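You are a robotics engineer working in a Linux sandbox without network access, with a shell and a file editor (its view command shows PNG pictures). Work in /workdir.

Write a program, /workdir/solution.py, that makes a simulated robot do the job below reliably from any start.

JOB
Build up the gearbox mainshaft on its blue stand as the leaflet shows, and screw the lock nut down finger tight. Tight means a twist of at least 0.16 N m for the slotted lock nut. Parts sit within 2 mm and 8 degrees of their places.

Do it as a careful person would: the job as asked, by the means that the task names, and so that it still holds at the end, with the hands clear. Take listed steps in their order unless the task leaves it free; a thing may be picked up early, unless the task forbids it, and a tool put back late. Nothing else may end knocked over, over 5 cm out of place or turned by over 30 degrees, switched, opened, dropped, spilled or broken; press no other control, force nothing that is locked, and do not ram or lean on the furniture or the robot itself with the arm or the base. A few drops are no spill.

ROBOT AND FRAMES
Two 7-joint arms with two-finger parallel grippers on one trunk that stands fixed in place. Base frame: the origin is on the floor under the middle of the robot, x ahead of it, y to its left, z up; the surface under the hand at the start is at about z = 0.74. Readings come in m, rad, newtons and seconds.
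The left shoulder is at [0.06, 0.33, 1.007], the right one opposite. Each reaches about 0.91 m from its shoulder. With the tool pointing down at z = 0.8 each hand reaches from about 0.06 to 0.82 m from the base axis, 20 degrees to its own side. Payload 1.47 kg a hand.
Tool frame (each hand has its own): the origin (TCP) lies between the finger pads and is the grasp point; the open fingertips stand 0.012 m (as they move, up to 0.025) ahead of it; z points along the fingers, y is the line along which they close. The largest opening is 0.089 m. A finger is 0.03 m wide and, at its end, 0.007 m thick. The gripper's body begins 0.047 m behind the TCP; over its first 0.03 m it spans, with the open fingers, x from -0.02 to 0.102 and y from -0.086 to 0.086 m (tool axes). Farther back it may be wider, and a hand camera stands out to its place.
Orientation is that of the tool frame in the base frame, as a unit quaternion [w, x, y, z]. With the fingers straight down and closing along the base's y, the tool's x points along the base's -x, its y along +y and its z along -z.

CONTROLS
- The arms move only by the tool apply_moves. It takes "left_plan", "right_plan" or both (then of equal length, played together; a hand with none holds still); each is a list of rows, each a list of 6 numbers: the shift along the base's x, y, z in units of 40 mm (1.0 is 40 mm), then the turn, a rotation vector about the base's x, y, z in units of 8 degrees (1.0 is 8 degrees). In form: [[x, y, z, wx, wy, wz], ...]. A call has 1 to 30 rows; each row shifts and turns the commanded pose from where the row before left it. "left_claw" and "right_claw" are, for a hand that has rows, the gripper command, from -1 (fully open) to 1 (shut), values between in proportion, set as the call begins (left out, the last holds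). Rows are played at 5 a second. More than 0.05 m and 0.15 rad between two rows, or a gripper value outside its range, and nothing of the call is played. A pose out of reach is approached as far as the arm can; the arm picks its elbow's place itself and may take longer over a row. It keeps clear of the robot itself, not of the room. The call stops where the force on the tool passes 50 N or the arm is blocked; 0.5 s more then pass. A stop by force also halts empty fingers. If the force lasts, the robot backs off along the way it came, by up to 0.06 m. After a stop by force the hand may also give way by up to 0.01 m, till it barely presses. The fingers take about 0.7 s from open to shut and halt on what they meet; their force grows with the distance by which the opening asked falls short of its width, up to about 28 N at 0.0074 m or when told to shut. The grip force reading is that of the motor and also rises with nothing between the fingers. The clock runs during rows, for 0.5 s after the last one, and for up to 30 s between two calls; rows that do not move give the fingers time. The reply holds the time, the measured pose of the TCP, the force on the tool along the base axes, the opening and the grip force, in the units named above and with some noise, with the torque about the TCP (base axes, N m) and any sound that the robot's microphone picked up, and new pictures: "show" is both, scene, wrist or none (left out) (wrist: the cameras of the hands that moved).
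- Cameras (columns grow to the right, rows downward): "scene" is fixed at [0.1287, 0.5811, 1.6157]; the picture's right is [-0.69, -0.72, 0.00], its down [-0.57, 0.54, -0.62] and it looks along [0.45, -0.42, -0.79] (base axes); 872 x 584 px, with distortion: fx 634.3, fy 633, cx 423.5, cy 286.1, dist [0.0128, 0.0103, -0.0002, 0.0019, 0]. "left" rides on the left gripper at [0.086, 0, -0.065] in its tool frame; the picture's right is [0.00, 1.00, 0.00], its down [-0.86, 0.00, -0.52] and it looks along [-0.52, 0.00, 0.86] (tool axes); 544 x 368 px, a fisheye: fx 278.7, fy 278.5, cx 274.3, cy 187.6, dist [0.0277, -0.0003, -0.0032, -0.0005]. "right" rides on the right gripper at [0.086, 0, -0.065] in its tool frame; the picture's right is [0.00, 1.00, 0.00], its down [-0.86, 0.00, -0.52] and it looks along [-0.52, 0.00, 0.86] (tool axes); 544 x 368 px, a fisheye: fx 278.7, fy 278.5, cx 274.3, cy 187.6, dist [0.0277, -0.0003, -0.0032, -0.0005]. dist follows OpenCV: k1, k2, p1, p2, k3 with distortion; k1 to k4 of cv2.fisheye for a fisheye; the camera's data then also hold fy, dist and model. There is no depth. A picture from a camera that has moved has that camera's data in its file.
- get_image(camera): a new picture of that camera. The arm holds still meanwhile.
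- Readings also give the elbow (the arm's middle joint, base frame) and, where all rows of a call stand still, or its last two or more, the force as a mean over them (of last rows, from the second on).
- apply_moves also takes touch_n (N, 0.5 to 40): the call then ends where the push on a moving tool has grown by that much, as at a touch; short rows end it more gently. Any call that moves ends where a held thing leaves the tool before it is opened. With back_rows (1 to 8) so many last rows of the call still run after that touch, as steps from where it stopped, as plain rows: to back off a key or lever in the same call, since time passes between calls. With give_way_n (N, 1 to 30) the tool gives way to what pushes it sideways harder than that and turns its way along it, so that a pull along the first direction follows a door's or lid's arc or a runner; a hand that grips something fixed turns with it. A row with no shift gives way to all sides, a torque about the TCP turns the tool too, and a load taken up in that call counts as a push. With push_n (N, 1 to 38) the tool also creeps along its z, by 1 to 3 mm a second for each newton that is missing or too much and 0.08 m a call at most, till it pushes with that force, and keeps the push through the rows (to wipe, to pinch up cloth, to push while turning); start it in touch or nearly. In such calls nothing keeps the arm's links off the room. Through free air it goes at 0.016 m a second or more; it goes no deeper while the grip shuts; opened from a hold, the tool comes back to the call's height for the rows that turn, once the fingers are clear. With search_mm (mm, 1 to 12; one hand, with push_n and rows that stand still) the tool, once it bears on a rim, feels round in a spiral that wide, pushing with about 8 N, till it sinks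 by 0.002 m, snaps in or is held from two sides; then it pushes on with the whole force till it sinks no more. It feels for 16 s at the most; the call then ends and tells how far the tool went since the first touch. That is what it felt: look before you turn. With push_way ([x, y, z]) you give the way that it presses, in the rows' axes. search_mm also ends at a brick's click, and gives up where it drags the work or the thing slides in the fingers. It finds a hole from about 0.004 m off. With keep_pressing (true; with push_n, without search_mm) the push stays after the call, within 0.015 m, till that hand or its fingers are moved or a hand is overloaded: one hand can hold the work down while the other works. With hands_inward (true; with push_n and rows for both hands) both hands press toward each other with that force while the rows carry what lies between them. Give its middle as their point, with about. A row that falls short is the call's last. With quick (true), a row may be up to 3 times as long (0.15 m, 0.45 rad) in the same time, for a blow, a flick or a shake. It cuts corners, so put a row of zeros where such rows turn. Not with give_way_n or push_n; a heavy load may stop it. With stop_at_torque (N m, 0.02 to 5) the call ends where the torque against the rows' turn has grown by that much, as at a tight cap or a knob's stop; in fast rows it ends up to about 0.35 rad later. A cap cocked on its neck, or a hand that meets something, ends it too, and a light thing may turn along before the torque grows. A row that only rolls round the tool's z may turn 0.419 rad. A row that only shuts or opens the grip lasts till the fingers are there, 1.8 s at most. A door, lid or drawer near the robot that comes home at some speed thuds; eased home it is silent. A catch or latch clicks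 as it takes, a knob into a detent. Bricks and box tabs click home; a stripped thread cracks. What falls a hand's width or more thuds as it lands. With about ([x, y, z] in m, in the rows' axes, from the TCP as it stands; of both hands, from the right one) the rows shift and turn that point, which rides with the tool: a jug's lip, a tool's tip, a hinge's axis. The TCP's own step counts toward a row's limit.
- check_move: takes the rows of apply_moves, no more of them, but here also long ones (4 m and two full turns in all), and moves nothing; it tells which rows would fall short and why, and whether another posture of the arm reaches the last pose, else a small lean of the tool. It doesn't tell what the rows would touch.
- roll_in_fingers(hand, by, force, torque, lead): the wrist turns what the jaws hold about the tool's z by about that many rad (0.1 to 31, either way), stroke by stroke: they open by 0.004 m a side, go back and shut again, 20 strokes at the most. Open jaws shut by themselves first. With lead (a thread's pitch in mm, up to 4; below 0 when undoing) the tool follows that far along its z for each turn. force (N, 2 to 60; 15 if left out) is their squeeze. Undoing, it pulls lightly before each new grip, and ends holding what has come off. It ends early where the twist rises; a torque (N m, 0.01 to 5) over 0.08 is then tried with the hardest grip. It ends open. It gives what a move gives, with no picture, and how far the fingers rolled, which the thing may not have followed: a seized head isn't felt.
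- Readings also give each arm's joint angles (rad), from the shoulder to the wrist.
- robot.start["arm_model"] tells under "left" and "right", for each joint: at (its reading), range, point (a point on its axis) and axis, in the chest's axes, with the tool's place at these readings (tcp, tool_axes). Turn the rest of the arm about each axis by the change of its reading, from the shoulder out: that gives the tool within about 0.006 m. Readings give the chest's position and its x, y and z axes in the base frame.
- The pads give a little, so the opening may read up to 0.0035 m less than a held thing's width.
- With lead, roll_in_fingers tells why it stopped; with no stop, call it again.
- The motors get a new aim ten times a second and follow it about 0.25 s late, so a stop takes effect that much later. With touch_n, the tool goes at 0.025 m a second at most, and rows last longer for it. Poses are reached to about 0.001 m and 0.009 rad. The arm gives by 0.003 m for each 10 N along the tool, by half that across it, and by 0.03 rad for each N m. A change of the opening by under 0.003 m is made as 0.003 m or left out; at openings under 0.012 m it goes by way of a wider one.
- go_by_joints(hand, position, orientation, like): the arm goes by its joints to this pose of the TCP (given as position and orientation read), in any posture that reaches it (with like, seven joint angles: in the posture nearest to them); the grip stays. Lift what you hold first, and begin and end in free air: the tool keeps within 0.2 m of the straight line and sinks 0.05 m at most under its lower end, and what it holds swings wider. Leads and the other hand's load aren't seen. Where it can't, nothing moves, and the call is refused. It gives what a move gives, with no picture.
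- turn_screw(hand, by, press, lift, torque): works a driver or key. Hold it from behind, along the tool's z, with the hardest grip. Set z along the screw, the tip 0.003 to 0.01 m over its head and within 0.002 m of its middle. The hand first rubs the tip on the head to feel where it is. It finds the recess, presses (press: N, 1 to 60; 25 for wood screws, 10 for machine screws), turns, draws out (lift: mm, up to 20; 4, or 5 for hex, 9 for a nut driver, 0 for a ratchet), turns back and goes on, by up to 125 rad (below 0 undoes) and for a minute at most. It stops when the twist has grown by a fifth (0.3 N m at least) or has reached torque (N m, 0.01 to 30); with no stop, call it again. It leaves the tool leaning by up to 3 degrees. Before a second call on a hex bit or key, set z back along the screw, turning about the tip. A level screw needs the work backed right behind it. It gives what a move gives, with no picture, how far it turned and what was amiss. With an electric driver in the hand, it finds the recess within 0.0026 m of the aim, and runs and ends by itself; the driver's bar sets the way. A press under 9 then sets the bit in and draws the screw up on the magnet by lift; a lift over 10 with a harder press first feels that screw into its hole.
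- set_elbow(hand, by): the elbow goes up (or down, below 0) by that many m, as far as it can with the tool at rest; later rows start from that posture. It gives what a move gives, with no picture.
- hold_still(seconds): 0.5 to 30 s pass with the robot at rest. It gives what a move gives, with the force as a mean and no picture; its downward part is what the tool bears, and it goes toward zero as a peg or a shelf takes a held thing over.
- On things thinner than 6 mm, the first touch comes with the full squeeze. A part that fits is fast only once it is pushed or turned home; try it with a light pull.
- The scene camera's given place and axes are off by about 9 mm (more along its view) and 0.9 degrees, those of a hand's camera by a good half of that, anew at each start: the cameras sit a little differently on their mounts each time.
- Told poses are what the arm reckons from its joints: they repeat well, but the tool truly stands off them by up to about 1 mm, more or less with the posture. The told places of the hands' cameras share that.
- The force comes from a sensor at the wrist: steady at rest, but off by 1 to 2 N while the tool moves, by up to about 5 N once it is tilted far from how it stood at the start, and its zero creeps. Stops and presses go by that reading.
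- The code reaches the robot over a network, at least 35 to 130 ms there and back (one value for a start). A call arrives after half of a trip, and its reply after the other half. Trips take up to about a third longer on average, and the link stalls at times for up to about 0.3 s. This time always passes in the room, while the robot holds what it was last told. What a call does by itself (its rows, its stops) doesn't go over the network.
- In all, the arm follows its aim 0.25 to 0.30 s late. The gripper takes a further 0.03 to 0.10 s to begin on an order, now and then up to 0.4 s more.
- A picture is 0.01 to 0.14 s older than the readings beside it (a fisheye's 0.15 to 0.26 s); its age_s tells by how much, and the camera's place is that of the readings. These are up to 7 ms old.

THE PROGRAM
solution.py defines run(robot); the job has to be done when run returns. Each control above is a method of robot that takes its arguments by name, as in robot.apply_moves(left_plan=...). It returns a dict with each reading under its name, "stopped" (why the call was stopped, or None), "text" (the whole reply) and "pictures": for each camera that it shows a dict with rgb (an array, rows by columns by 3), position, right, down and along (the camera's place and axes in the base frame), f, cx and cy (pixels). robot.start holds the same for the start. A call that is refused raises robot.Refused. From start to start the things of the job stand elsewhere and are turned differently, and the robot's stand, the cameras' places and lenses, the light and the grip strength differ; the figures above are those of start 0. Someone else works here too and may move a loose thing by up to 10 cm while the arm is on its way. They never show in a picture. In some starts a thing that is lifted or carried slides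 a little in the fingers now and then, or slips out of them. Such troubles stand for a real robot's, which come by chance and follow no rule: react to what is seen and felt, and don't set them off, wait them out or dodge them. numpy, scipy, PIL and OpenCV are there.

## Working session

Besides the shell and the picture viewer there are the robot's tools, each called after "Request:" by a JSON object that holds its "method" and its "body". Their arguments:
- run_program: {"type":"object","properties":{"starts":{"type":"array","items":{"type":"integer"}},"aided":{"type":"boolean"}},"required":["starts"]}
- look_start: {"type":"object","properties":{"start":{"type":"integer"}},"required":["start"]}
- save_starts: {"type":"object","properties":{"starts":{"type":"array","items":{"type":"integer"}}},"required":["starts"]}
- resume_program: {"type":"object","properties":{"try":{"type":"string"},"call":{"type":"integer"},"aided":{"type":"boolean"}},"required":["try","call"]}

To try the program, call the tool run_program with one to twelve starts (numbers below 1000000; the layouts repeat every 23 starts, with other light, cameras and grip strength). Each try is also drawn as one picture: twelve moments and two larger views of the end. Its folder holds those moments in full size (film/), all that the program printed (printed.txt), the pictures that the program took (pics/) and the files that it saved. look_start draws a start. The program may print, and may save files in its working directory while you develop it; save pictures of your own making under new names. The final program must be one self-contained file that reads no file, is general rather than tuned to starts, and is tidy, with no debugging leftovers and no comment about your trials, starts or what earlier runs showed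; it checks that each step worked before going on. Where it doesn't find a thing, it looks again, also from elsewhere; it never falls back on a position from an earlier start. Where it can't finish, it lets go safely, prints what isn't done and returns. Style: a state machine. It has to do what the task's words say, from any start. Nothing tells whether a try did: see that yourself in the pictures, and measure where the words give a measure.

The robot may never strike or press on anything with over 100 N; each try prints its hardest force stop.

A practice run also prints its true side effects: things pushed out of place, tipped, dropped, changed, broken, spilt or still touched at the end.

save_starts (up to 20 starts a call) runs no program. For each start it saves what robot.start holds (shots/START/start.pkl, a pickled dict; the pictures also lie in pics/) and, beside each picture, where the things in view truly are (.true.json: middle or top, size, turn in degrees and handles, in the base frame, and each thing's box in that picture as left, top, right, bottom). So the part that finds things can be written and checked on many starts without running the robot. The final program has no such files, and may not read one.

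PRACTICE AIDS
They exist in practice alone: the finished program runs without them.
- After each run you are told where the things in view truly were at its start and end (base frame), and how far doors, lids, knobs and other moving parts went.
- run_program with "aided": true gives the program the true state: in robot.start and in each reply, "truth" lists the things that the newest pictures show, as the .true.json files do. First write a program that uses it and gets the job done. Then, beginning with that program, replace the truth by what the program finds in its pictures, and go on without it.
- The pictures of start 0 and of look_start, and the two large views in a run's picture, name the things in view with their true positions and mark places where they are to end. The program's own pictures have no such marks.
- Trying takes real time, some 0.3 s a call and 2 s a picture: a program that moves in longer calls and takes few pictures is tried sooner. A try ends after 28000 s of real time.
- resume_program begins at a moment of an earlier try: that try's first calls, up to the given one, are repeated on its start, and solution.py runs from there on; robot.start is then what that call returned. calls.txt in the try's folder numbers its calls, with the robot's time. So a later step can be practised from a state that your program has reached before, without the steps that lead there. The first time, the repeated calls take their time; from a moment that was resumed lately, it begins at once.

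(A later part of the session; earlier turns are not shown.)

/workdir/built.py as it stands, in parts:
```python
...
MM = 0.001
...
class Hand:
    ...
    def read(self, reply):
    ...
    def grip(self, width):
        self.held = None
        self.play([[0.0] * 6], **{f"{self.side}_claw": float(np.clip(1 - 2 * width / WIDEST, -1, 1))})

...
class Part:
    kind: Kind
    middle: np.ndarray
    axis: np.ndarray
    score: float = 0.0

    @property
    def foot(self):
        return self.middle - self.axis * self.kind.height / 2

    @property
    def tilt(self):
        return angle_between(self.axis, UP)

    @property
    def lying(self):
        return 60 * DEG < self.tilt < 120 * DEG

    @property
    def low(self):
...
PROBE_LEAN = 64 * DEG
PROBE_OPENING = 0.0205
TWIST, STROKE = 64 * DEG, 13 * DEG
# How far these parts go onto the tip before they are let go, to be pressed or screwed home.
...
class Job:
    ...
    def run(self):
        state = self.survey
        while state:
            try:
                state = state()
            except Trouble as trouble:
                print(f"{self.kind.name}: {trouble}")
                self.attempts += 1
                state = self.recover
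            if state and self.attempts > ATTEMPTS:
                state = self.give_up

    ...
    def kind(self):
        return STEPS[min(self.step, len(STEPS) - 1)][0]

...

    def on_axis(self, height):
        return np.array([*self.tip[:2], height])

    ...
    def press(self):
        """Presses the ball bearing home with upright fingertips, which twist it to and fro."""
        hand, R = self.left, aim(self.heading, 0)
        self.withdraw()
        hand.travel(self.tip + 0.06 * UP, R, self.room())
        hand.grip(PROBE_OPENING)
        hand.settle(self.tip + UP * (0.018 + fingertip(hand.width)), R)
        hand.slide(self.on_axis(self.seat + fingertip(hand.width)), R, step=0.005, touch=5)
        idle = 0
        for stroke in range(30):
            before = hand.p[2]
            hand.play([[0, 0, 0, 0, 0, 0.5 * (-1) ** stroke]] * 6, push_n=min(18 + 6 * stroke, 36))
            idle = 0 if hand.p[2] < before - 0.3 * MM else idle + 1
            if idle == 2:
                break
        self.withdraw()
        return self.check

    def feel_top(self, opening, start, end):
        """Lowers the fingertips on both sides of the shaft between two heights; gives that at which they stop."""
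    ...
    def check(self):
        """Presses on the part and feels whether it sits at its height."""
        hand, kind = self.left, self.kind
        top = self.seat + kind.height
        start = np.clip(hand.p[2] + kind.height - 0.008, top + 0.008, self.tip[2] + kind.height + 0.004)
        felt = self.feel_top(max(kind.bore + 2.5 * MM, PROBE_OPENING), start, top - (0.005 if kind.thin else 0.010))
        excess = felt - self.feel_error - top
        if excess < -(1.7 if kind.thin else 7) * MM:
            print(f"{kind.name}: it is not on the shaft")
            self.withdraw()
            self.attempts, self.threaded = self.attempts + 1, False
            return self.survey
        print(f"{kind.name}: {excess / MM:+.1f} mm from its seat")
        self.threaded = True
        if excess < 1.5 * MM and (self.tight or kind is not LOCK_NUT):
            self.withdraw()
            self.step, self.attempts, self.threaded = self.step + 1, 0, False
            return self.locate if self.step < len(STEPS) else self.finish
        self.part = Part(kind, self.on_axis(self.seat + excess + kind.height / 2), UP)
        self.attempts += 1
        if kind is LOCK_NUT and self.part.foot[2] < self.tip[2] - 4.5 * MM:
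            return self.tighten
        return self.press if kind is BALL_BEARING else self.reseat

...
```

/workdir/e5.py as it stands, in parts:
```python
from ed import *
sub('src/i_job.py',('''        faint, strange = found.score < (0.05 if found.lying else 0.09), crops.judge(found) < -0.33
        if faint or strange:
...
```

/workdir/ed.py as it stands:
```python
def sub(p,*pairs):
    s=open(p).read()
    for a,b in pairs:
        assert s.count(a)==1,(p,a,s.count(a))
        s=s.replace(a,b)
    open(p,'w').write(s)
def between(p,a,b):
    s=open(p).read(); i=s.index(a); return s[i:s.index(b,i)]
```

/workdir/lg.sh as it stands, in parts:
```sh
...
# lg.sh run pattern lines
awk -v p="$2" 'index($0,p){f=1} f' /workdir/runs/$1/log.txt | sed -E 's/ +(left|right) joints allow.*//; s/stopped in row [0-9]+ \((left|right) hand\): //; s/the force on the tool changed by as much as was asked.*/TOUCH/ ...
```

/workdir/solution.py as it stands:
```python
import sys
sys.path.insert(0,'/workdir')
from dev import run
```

```bash
cd /workdir && sed -n '183,283p' runs/039_start222/log.txt | sed -E 's/ +(left|right) joints allow.*//; s/stopped in row [0-9]+ \((left|right) hand\): //; s/the force on the tool changed by as much as was asked.*/TOUCH/; s/\{.d.: //; s/, 0.0, 0.0, 0.0\]/]/; s/l apply_ //' | cut -c1-230 | sed -n '1,48p;92,101p'; grep -h "^   tip" runs/039_start222/log.txt | cut -c1-400
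```

```text
== thread step 1 large needle bearing attempts 0 t=208 cpu=39 real=330
  #147 t=209.6 l go_by_ {} -> p=[ 0.718  -0.1581  0.8696] w=0.0316 F=[-0.6 -0.1 -1.1] T=[-0.08 -0.08  0.06] 
  #148 t=210.6 l go_by_ {} -> p=[ 0.7207 -0.0717  0.9183] w=0.0316 F=[-1.   0.4 -1.3] T=[-0.16 -0.09  0.1 ] 
  #149 t=211.6 l go_by_ {} -> p=[0.6941 0.0102 0.9668] w=0.0316 F=[-0.5  0.  -0.8] T=[-0.08 -0.04  0.07] 
  #150 t=213.3 l go_by_ {} -> p=[0.6419 0.0829 1.0112] w=0.0316 F=[-0.4 -0.1 -1.1] T=[-0.1  -0.02  0.06] 
  #151 t=214.9 l go_by_ {} -> p=[0.643  0.0836 0.9824] w=0.0316 F=[-0.1 -0.1 -1.1] T=[-0.09  0.01  0.01] 
  #152 t=217.0 [0.0, 0.0, -24.0], 'n': 4} -> p=[0.6423 0.0837 0.9566] w=0.0316 F=[-0.1  0.2 -1. ] T=[-0.11  0.01  0.02] 
   before  [-0.008   0.      0.0167] [ 0.766   0.     -0.6428]
  #153 t=218.0 l hold_s {'seconds': 0.5} -> p=[0.6424 0.0837 0.9569] w=0.0316 F=[ 0.   0.2 -1.4] T=[-0.15  0.02  0.02] 
  #154 image left (pic 24)
   in hand large needle bearing at [0.6401 0.0755 0.94  ] tilt 0.1 score 0.21 | err [-0.9 -1.5 -1. ] true tilt 1 yaw -22.0 held [-0.0075  0.0009  0.0173] [ 0.766  -0.0001 -0.6428]
  #155 t=218.9 [1.1, 0.2, 0.0, 0.1, -0.1, -0.0], 'n': 1} -> p=[0.6431 0.083  0.9565] w=0.0316 F=[ 0.1  0.1 -1.2] T=[-0.12  0.03  0.01] 
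  #156 t=219.7 [0.3, 0.6, 0.3, 0.1, -0.1, -0.1], 'n': 1} -> p=[0.6437 0.084  0.9578] w=0.0316 F=[-0.7  0.  -1. ] T=[-0.09 -0.05  0.08] 
  #157 t=224.6 {'touch_n': 5, 'd': [0.0, 0.0, -129.1], 'n': 26} -> p=[0.6437 0.0837 0.8583] w=0.0313 F=[-0.2  0.  -0.4] T=[-0.08  0.    0.02] TOUCH
  #158 t=225.6 {'touch_n': 5, 'd': [0.0, 0.3, -29.6, 0.1, -0.0, 0.1], 'n': 6} -> p=[0.6438 0.0837 0.8584] w=0.0313 F=[-0.6  0.2 -0.2] T=[-0.07 -0.03  0.06] TOUCH
  #159 t=227.4 {'about': [-0.002199789223678028, -0.00801523514027555, -0.02994241960988242], 'give_way_n': 2, 'push_n': 10, 'push_way': [0, 0, -1], 'd': [0.0, 0.0, 0.0, 0.0, 0.0, 13.0], 'n': 6} -> p=[0.6416 0.0848 0.858 ] w=0.031
  #160 t=229.2 {'about': [-0.0003629164794627382, -0.008486556742711843, -0.029891105790158634], 'give_way_n': 2, 'push_n': 10, 'push_way': [0, 0, -1], 'd': [0.0, 0.0, 0.0, 0.0, 0.0, 13.0], 'n': 6} -> p=[0.6392 0.0856 0.8583] w=0.
  #161 t=230.9 {'about': [0.001745477396948969, -0.008395364015113718, -0.029868088837206486], 'give_way_n': 2, 'push_n': 10, 'push_way': [0, 0, -1], 'd': [0.0, 0.0, 0.0, 0.0, 0.0, -13.0], 'n': 6} -> p=[0.6409 0.0829 0.8582] w=0.0
  #162 t=232.7 {'about': [-0.0003978884567207297, -0.008542415179067939, -0.029874744965626476], 'give_way_n': 2, 'push_n': 10, 'push_way': [0, 0, -1], 'd': [0.0, 0.0, 0.0, 0.0, 0.0, -13.0], 'n': 6} -> p=[0.6416 0.0818 0.8585] w=0
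  #163 t=237.7 {'search_mm': 3, 'push_n': 10, 'push_way': [0, 0, -1], 'd': [0.0, 0.0, 0.0], 'n': 3} -> p=[0.6408 0.0839 0.8165] w=0.0313 F=[-0.6  0.1  0.4] T=[-0.07  0.03  0.06] it sank and bears again, or is held from two sides; 
   foot over seat -0.6 True
  #164 t=238.8 {'left_claw': -0.0653153153153152, 'd': [0.0, 0.0, 0.0], 'n': 1} -> p=[0.6408 0.0838 0.8164] w=0.0477 F=[-0.5 -0.1 -0.3] T=[-0.03 -0.03  0.05] 
== check step 1 large needle bearing attempts 0 t=239 cpu=39 real=363
  #165 t=240.2 [0.0, 0.0, 45.5], 'n': 4} -> p=[0.6407 0.0838 0.8622] w=0.0477 F=[-0.5 -0.1 -0.8] T=[-0.1  -0.03  0.05] 
  #166 t=241.5 [3.2, 7.4, -3.5, -14.5, 4.4, 0.7], 'n': 4} -> p=[0.6441 0.0913 0.8585] w=0.0477 F=[ 0.   0.2 -0.9] T=[-0.15  0.03 -0.01] 
  #167 t=242.5 {'left_claw': 0.36936936936936937, 'd': [0.0, 0.0, 0.0], 'n': 1} -> p=[0.6441 0.0911 0.8586] w=0.0276 F=[-0.1 -0.1 -0.8] T=[-0.12  0.01  0.01] 
  #168 t=243.9 {'touch_n': 8, 'd': [-0.2, 0.1, -31.3, 0.3, 0.1, 0.2], 'n': 7} -> p=[0.6446 0.0911 0.8515] w=0.0276 F=[-0.6 -0.2 -0.3] T=[-0.09  0.04  0.  ] TOUCH
  #169 t=245.0 {'touch_n': 8, 'd': [-0.7, 0.1, -24.2, 0.4, 0.3, 0.3], 'n': 5} -> p=[0.6443 0.0905 0.8511] w=0.0276 F=[ 0.  -0.1 -1. ] T=[-0.18  0.03  0.02] TOUCH
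== reseat step 1 large needle bearing attempts 1 t=245 cpu=39 real=367
  #170 t=245.7 [0.0, 0.0, 6.0], 'n': 1} -> p=[0.6443 0.0906 0.8563] w=0.0276 F=[-0.7  0.3 -1.4] T=[-0.22  0.    0.09] 
  #171 t=246.7 {'left_claw': -0.08108108108108114, 'd': [0.0, 0.0, 0.0], 'n': 1} -> p=[0.6443 0.0905 0.8563] w=0.0484 F=[-0.5  0.4 -1.5] T=[-0.23  0.01  0.07] 
  #172 t=247.8 [-1.2, -3.6, 2.4, 5.8, -1.2, 0.1], 'n': 2} -> p=[0.6426 0.0867 0.859 ] w=0.0484 F=[-0.3  0.2 -0.8] T=[-0.13 -0.01  0.05] 
  #173 t=248.6 [0.4, 0.1, -0.2, -0.1, 0.1, -0.3], 'n': 1} -> p=[0.6433 0.0877 0.8595] w=0.0484 F=[-0.2 -0.1 -0.6] T=[-0.09  0.    0.03] 
  #174 t=249.3 [-0.1, -0.6, -0.6, -0.1, 0.1, 0.0], 'n': 1} -> p=[0.6435 0.0862 0.8581] w=0.0484 F=[-0.4  0.3 -0.5] T=[-0.1  -0.02  0.07] 
  #175 t=250.1 [-0.2, 0.5, 0.4, -0.1, 0.0, 0.1], 'n': 1} -> p=[0.6426 0.0868 0.8594] w=0.0484 F=[-0.3  0.3 -1.1] T=[-0.18  0.    0.05] 
  #176 t=251.8 {'touch_n': 5, 'd': [0.5, 0.1, -29.7, -0.1, 0.2, 0.0], 'n': 6} -> p=[0.6434 0.0869 0.8287] w=0.0484 F=[-0.2  0.1 -1.1] T=[-0.15  0.01  0.02] 
  #177 t=252.9 {'left_claw': 1.0, 'd': [0.0, 0.0, 0.0], 'n': 1} -> p=[0.6423 0.0868 0.8287] w=0.0316 F=[-2.8  0.5  0. ] T=[-0.09  0.07 -0.04] 
  #178 t=253.9 {'touch_n': 15, 'd': [0.0, 0.0, 3.0], 'n': 2} -> p=[0.6425 0.087  0.8306] w=0.0316 F=[-2.8  0.1 -2.2] T=[-0.14  0.06 -0.03] 
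   before  [-0.0067 -0.      0.0172] [ 0.8503  0.     -0.5262]
  #179 t=254.9 l hold_s {'seconds': 0.5} -> p=[0.6425 0.087  0.8306] w=0.0316 F=[-2.7  0.2 -1.9] T=[-0.13  0.07 -0.04] 
  #180 image left (pic 25)
   in hand large needle bearing at [0.6402 0.0782 0.8159] tilt 0.8 score 0.13 | err [ 0.2  1.2 13.9] true tilt 0 yaw -22.0 held [-0.0077  0.0005  0.0154] [ 0.8502 -0.0005 -0.5264]
  #181 t=255.8 {'touch_n': 12, 'd': [0.8, -2.4, 0.0, -0.0, -0.8, 0.3], 'n': 1} -> p=[0.6421 0.0866 0.8305] w=0.0316 F=[-7.1  4.3 -0.2] T=[-0.08  0.28 -0.04] 
  #182 t=256.9 {'touch_n': 5, 'd': [0.0, 0.0, -17.7], 'n': 4} -> p=[0.6422 0.0866 0.8288] w=0.0313 F=[-6.1  2.2  1. ] T=[-0.01  0.26 -0.09] TOUCH
  #183 t=257.9 {'touch_n': 5, 'd': [-0.1, 0.0, -16.0, 0.1, 0.1, 0.3], 'n': 4} -> p=[0.6421 0.0867 0.8287] w=0.0313 F=[-5.6  2.1  0.9] T=[-0.05  0.23 -0.07] TOUCH
  #184 t=259.7 {'about': [-0.0022202103337357615, -0.008802319634554148, -0.02769841902938608], 'give_way_n': 2, 'push_n': 10, 'push_way': [0, 0, -1], 'd': [0.0, 0.0, 0.0, 0.0, 0.0, 13.0], 'n': 6} -> p=[0.6392 0.0871 0.8283] w=0.0
  #185 t=261.4 {'about': [0.00024357241877992486, -0.009219710970544151, -0.027650500604849415], 'give_way_n': 2, 'push_n': 10, 'push_way': [0, 0, -1], 'd': [0.0, 0.0, 0.0, 0.0, 0.0, 13.0], 'n': 6} -> p=[0.6364 0.087  0.8281] w=0.
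  #186 t=263.2 {'about': [0.0024345740794883275, -0.008997661798961887, -0.027617521844027326], 'give_way_n': 2, 'push_n': 10, 'push_way': [0, 0, -1], 'd': [0.0, 0.0, 0.0, 0.0, 0.0, -13.0], 'n': 6} -> p=[0.6385 0.0869 0.8281] w=0.
  #229 t=452.7 {'left_claw': -0.0653153153153152, 'd': [0.0, 0.0, 0.0], 'n': 1} -> p=[0.6427 0.0896 0.8158] w=0.0477 F=[-0.7  0.  -1.2] T=[-0.18 -0.01  0.11] 
== check step 1 large needle bearing attempts 1 t=453 cpu=39 real=822
  #230 t=453.9 [0.0, 0.0, 40.0], 'n': 3} -> p=[0.6456 0.0957 0.8504] w=0.0477 F=[-0.8  0.2 -1.1] T=[-0.16 -0.01  0.13] 
  #231 t=454.6 [-2.9, -6.1, 5.4, -0.6, -0.3, -1.5], 'n': 1} -> p=[0.6424 0.0897 0.8563] w=0.0477 F=[-0.9 -0.2 -1. ] T=[-0.14 -0.01  0.13] 
  #232 t=455.6 [1.5, 1.5, 1.8, 7.5, -1.2, 1.9], 'n': 2} -> p=[0.6438 0.0906 0.8575] w=0.0477 F=[-1.1  0.2 -1.3] T=[-0.18 -0.05  0.15] 
  #233 t=456.5 [0.1, 0.4, 0.4, 0.2, -0.0, 0.2], 'n': 1} -> p=[0.6442 0.0915 0.8586] w=0.0477 F=[-0.5  0.4 -1.1] T=[-0.19 -0.01  0.09] 
  #234 t=457.4 {'left_claw': 0.36936936936936937, 'd': [0.0, 0.0, 0.0], 'n': 1} -> p=[0.6443 0.0915 0.8586] w=0.0276 F=[-0.4  0.3 -1.1] T=[-0.17 -0.01  0.07] 
  #235 t=458.8 {'touch_n': 8, 'd': [-0.4, -0.3, -31.3, 0.0, 0.1, -0.2], 'n': 7} -> p=[0.6443 0.0914 0.8515] w=0.0276 F=[-1.3  0.6 -0.1] T=[-0.18  0.02  0.06] TOUCH
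  #236 t=459.9 {'touch_n': 8, 'd': [-0.4, -0.2, -24.2, 0.0, -0.0, -0.1], 'n': 5} -> p=[0.6444 0.0915 0.8516] w=0.0276 F=[-1.4  0.5  0. ] T=[-0.16  0.03  0.05] TOUCH
== reseat step 1 large needle bearing attempts 2 t=460 cpu=39 real=826
   tip [0.6412 0.0757 0.9165] heading -100.0 feel -0.00018935884893023225 []
```

```bash
cd /workdir && for d in runs/039_*; do echo "$d $(grep -h 'from its seat' $d/printed.txt | sed -E 's/.*: ([-+0-9.]+) mm.*/\1/' | tr '\n' ' ')"; done; for d in runs/039_*; do grep -h "^   tip" $d/log.txt | cut -c1-200; done
```

```text
runs/039_start216 -0.2 -0.5 -0.3 -0.6 -0.2 -0.5 -0.6 -0.5 +0.0 -0.1 +0.1 +0.2 +0.2 +9.7 +0.8 
runs/039_start217 -0.6 -0.8 -0.4 -0.5 -0.2 -0.6 -0.8 -0.7 -0.3 -0.2 +0.0 +0.1 -0.1 +9.5 +0.5 
runs/039_start218 +0.1 -0.5 -0.2 -0.5 -0.1 -0.4 -0.2 +0.0 +0.1 -0.0 +0.3 +0.2 +0.4 +9.9 +1.1 
runs/039_start219 -0.2 -0.5 -0.0 -0.2 +0.0 -0.6 -0.3 -0.5 -0.0 +0.0 +0.1 +0.2 +0.3 +9.9 +1.1 
runs/039_start220 -0.2 -0.5 -0.3 -0.7 -0.5 -0.6 -0.6 -0.6 -0.3 +0.1 -0.0 -0.0 +0.1 +9.5 +0.9 
runs/039_start221 +0.3 -0.4 -0.2 -0.1 -0.1 -0.2 -0.3 -0.1 +0.1 +0.4 +0.3 +0.5 +0.0 +10.0 +1.0 
runs/039_start222 +0.1 +14.0 +14.5 +14.6 +14.1 +14.6 +14.6 +14.5 -0.1 -0.1 -0.5 -0.0 -0.6 -0.5 -0.3 -0.1 -0.1 +0.3 +0.1 -0.3 +9.7 +0.7 
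runs/039_start223 -0.2 -0.7 -0.3 -0.3 -0.2 -0.6 -0.9 -0.4 -0.4 +0.0 -0.0 +0.1 +0.1 +9.8 +0.7 
runs/039_start224 -0.5 -0.5 -0.3 -0.4 -0.0 -0.7 -0.6 -0.4 -0.1 -0.3 +0.2 +0.1 +0.2 +9.7 +0.9 
runs/039_start225 -0.7 -0.9 -0.5 -1.0 -0.3 -0.8 -1.0 -0.7 -0.3 -0.6 +0.0 -0.0 -0.8 +9.5 +0.4 
runs/039_start226 +0.1 -0.4 -0.0 -0.7 -0.0 -0.3 -0.3 -0.4 +0.1 +0.2 +0.2 +0.0 +0.1 +10.0 +0.8 
runs/039_start227 -0.5 -0.4 -0.2 -0.6 -0.3 -0.7 -0.6 -0.2 -0.0 -0.1 +0.1 +0.2 -0.1 +9.8 +0.8 
   tip [0.6395 0.1278 0.9165] heading -100.0 feel 0.0004581339207183621 []
   tip [0.6394 0.177  0.9165] heading -100.0 feel 0.0003805345346435951 []
   tip [0.6399 0.0778 0.9165] heading -100.0 feel 0.0009358676073187855 []
   tip [0.6406 0.2279 0.9165] heading -100.0 feel 0.0002399234336776246 []
   tip [0.6394 0.2268 0.9165] heading -100.0 feel 0.000536665161998795 []
   tip [0.6395 0.1274 0.9165] heading -100.0 feel 5.3026316213178326e-05 []
   tip [0.6412 0.0757 0.9165] heading -100.0 feel -0.00018935884893023225 []
   tip [0.6397 0.1777 0.9165] heading -100.0 feel -0.00016007656632233136 []
   tip [0.6393 0.1775 0.9165] heading -100.0 feel -3.774633867026367e-05 []
   tip [0.6392 0.2281 0.9165] heading -100.0 feel -0.0006418660792816278 []
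   tip [0.6397 0.2274 0.9165] heading -100.0 feel -5.021035181562716e-05 []
   tip [0.6396 0.2777 0.9165] heading -100.0 feel -0.00030355280940919105 []
```

```bash
cd /workdir && cat > p1.py <<'EOF'
from ed import sub
sub('src/i_job.py',
 ('PROBE_OPENING = 0.0205\n', ''),
 ('''    def on_axis(self, height):''', '''    @property
    def probe_opening(self):
        """An opening at which the fingertips pass the shaft and come down on the present part."""
        return min(self.kind.bore + 5 * MM, self.kind.diameter - 2.5 * MM)

    def on_axis(self, height):'''),
 ('hand.grip(PROBE_OPENING)', 'hand.grip(self.probe_opening)'),
 ('self.feel_top(max(kind.bore + 2.5 * MM, PROBE_OPENING), start,', 'self.feel_top(self.probe_opening, start,'),
 ('''            except Trouble as trouble:
                print(f"{self.kind.name}: {trouble}")''', '''            except (Trouble, ValueError) as trouble:    # a fit to unusable pictures raises ValueError
                print(f"{self.kind.name}: {trouble}")'''),
)
EOF
PYTHONPATH=. python3 p1.py && python3 build.py && wc built.py && awk 'length>120' built.py | wc -l
cat > unused.py <<'EOF'
import ast, collections, sys
src = open('built.py').read(); t = ast.parse(src)
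uses = collections.Counter()
for n in ast.walk(t):
    if isinstance(n, ast.Name) and isinstance(n.ctx, ast.Load): uses[n.id] += 1
    if isinstance(n, ast.Attribute) and isinstance(n.ctx, ast.Load): uses[n.attr] += 1
for n in ast.walk(t):
    if isinstance(n, (ast.FunctionDef, ast.ClassDef)) and not uses[n.name] and not n.name.startswith('__'): print('def', n.name, n.lineno)
    if isinstance(n, ast.Attribute) and isinstance(n.ctx, ast.Store) and not uses[n.attr]: print('attr', n.attr, n.lineno)
    if isinstance(n, (ast.Import, ast.ImportFrom)):
        for a in n.names:
            if not uses[a.asname or a.name]: print('import', a.name)
for n in t.body:
    if isinstance(n, ast.Assign):
        for x in ast.walk(n):
            if isinstance(x, ast.Name) and isinstance(x.ctx, ast.Store) and not uses[x.id]: print('const', x.id)
for f in ast.walk(t):
    if isinstance(f, ast.FunctionDef):
        loads = {x.id for x in ast.walk(f) if isinstance(x, ast.Name) and isinstance(x.ctx, ast.Load)}
        for x in ast.walk(f):
            if isinstance(x, ast.Name) and isinstance(x.ctx, ast.Store) and x.id not in loads and x.id != '_': print('local', f.name, x.id, x.lineno)
        for a in f.args.args:
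            if a.arg not in loads and a.arg not in ('self', '_'): print('arg', f.name, a.arg)
EOF
python3 unused.py; cat build.py; grep -n "open(\|truth\|import " built.py
```

```text
 1636 10607 84007 built.py
0
arg between_pads kind
arg between_pads axes
import glob,sys
parts=[open(f).read().strip('\n') for f in sorted(glob.glob('/workdir/src/*.py'))]
open('/workdir/built.py','w').write('\n\n\n'.join(parts)+'\n')
7:from dataclasses import dataclass
8:from itertools import cycle, product
10:import cv2
11:import numpy as np
12:from scipy import ndimage
13:from scipy.optimize import least_squares, linear_sum_assignment
14:from scipy.spatial.transform import Rotation
```

```bash
cd /workdir && cp built.py solution.py && python3 -c "import solution; print(len(solution.STEPS))" && ls resume.json 2>/dev/null
```

```text
14
```

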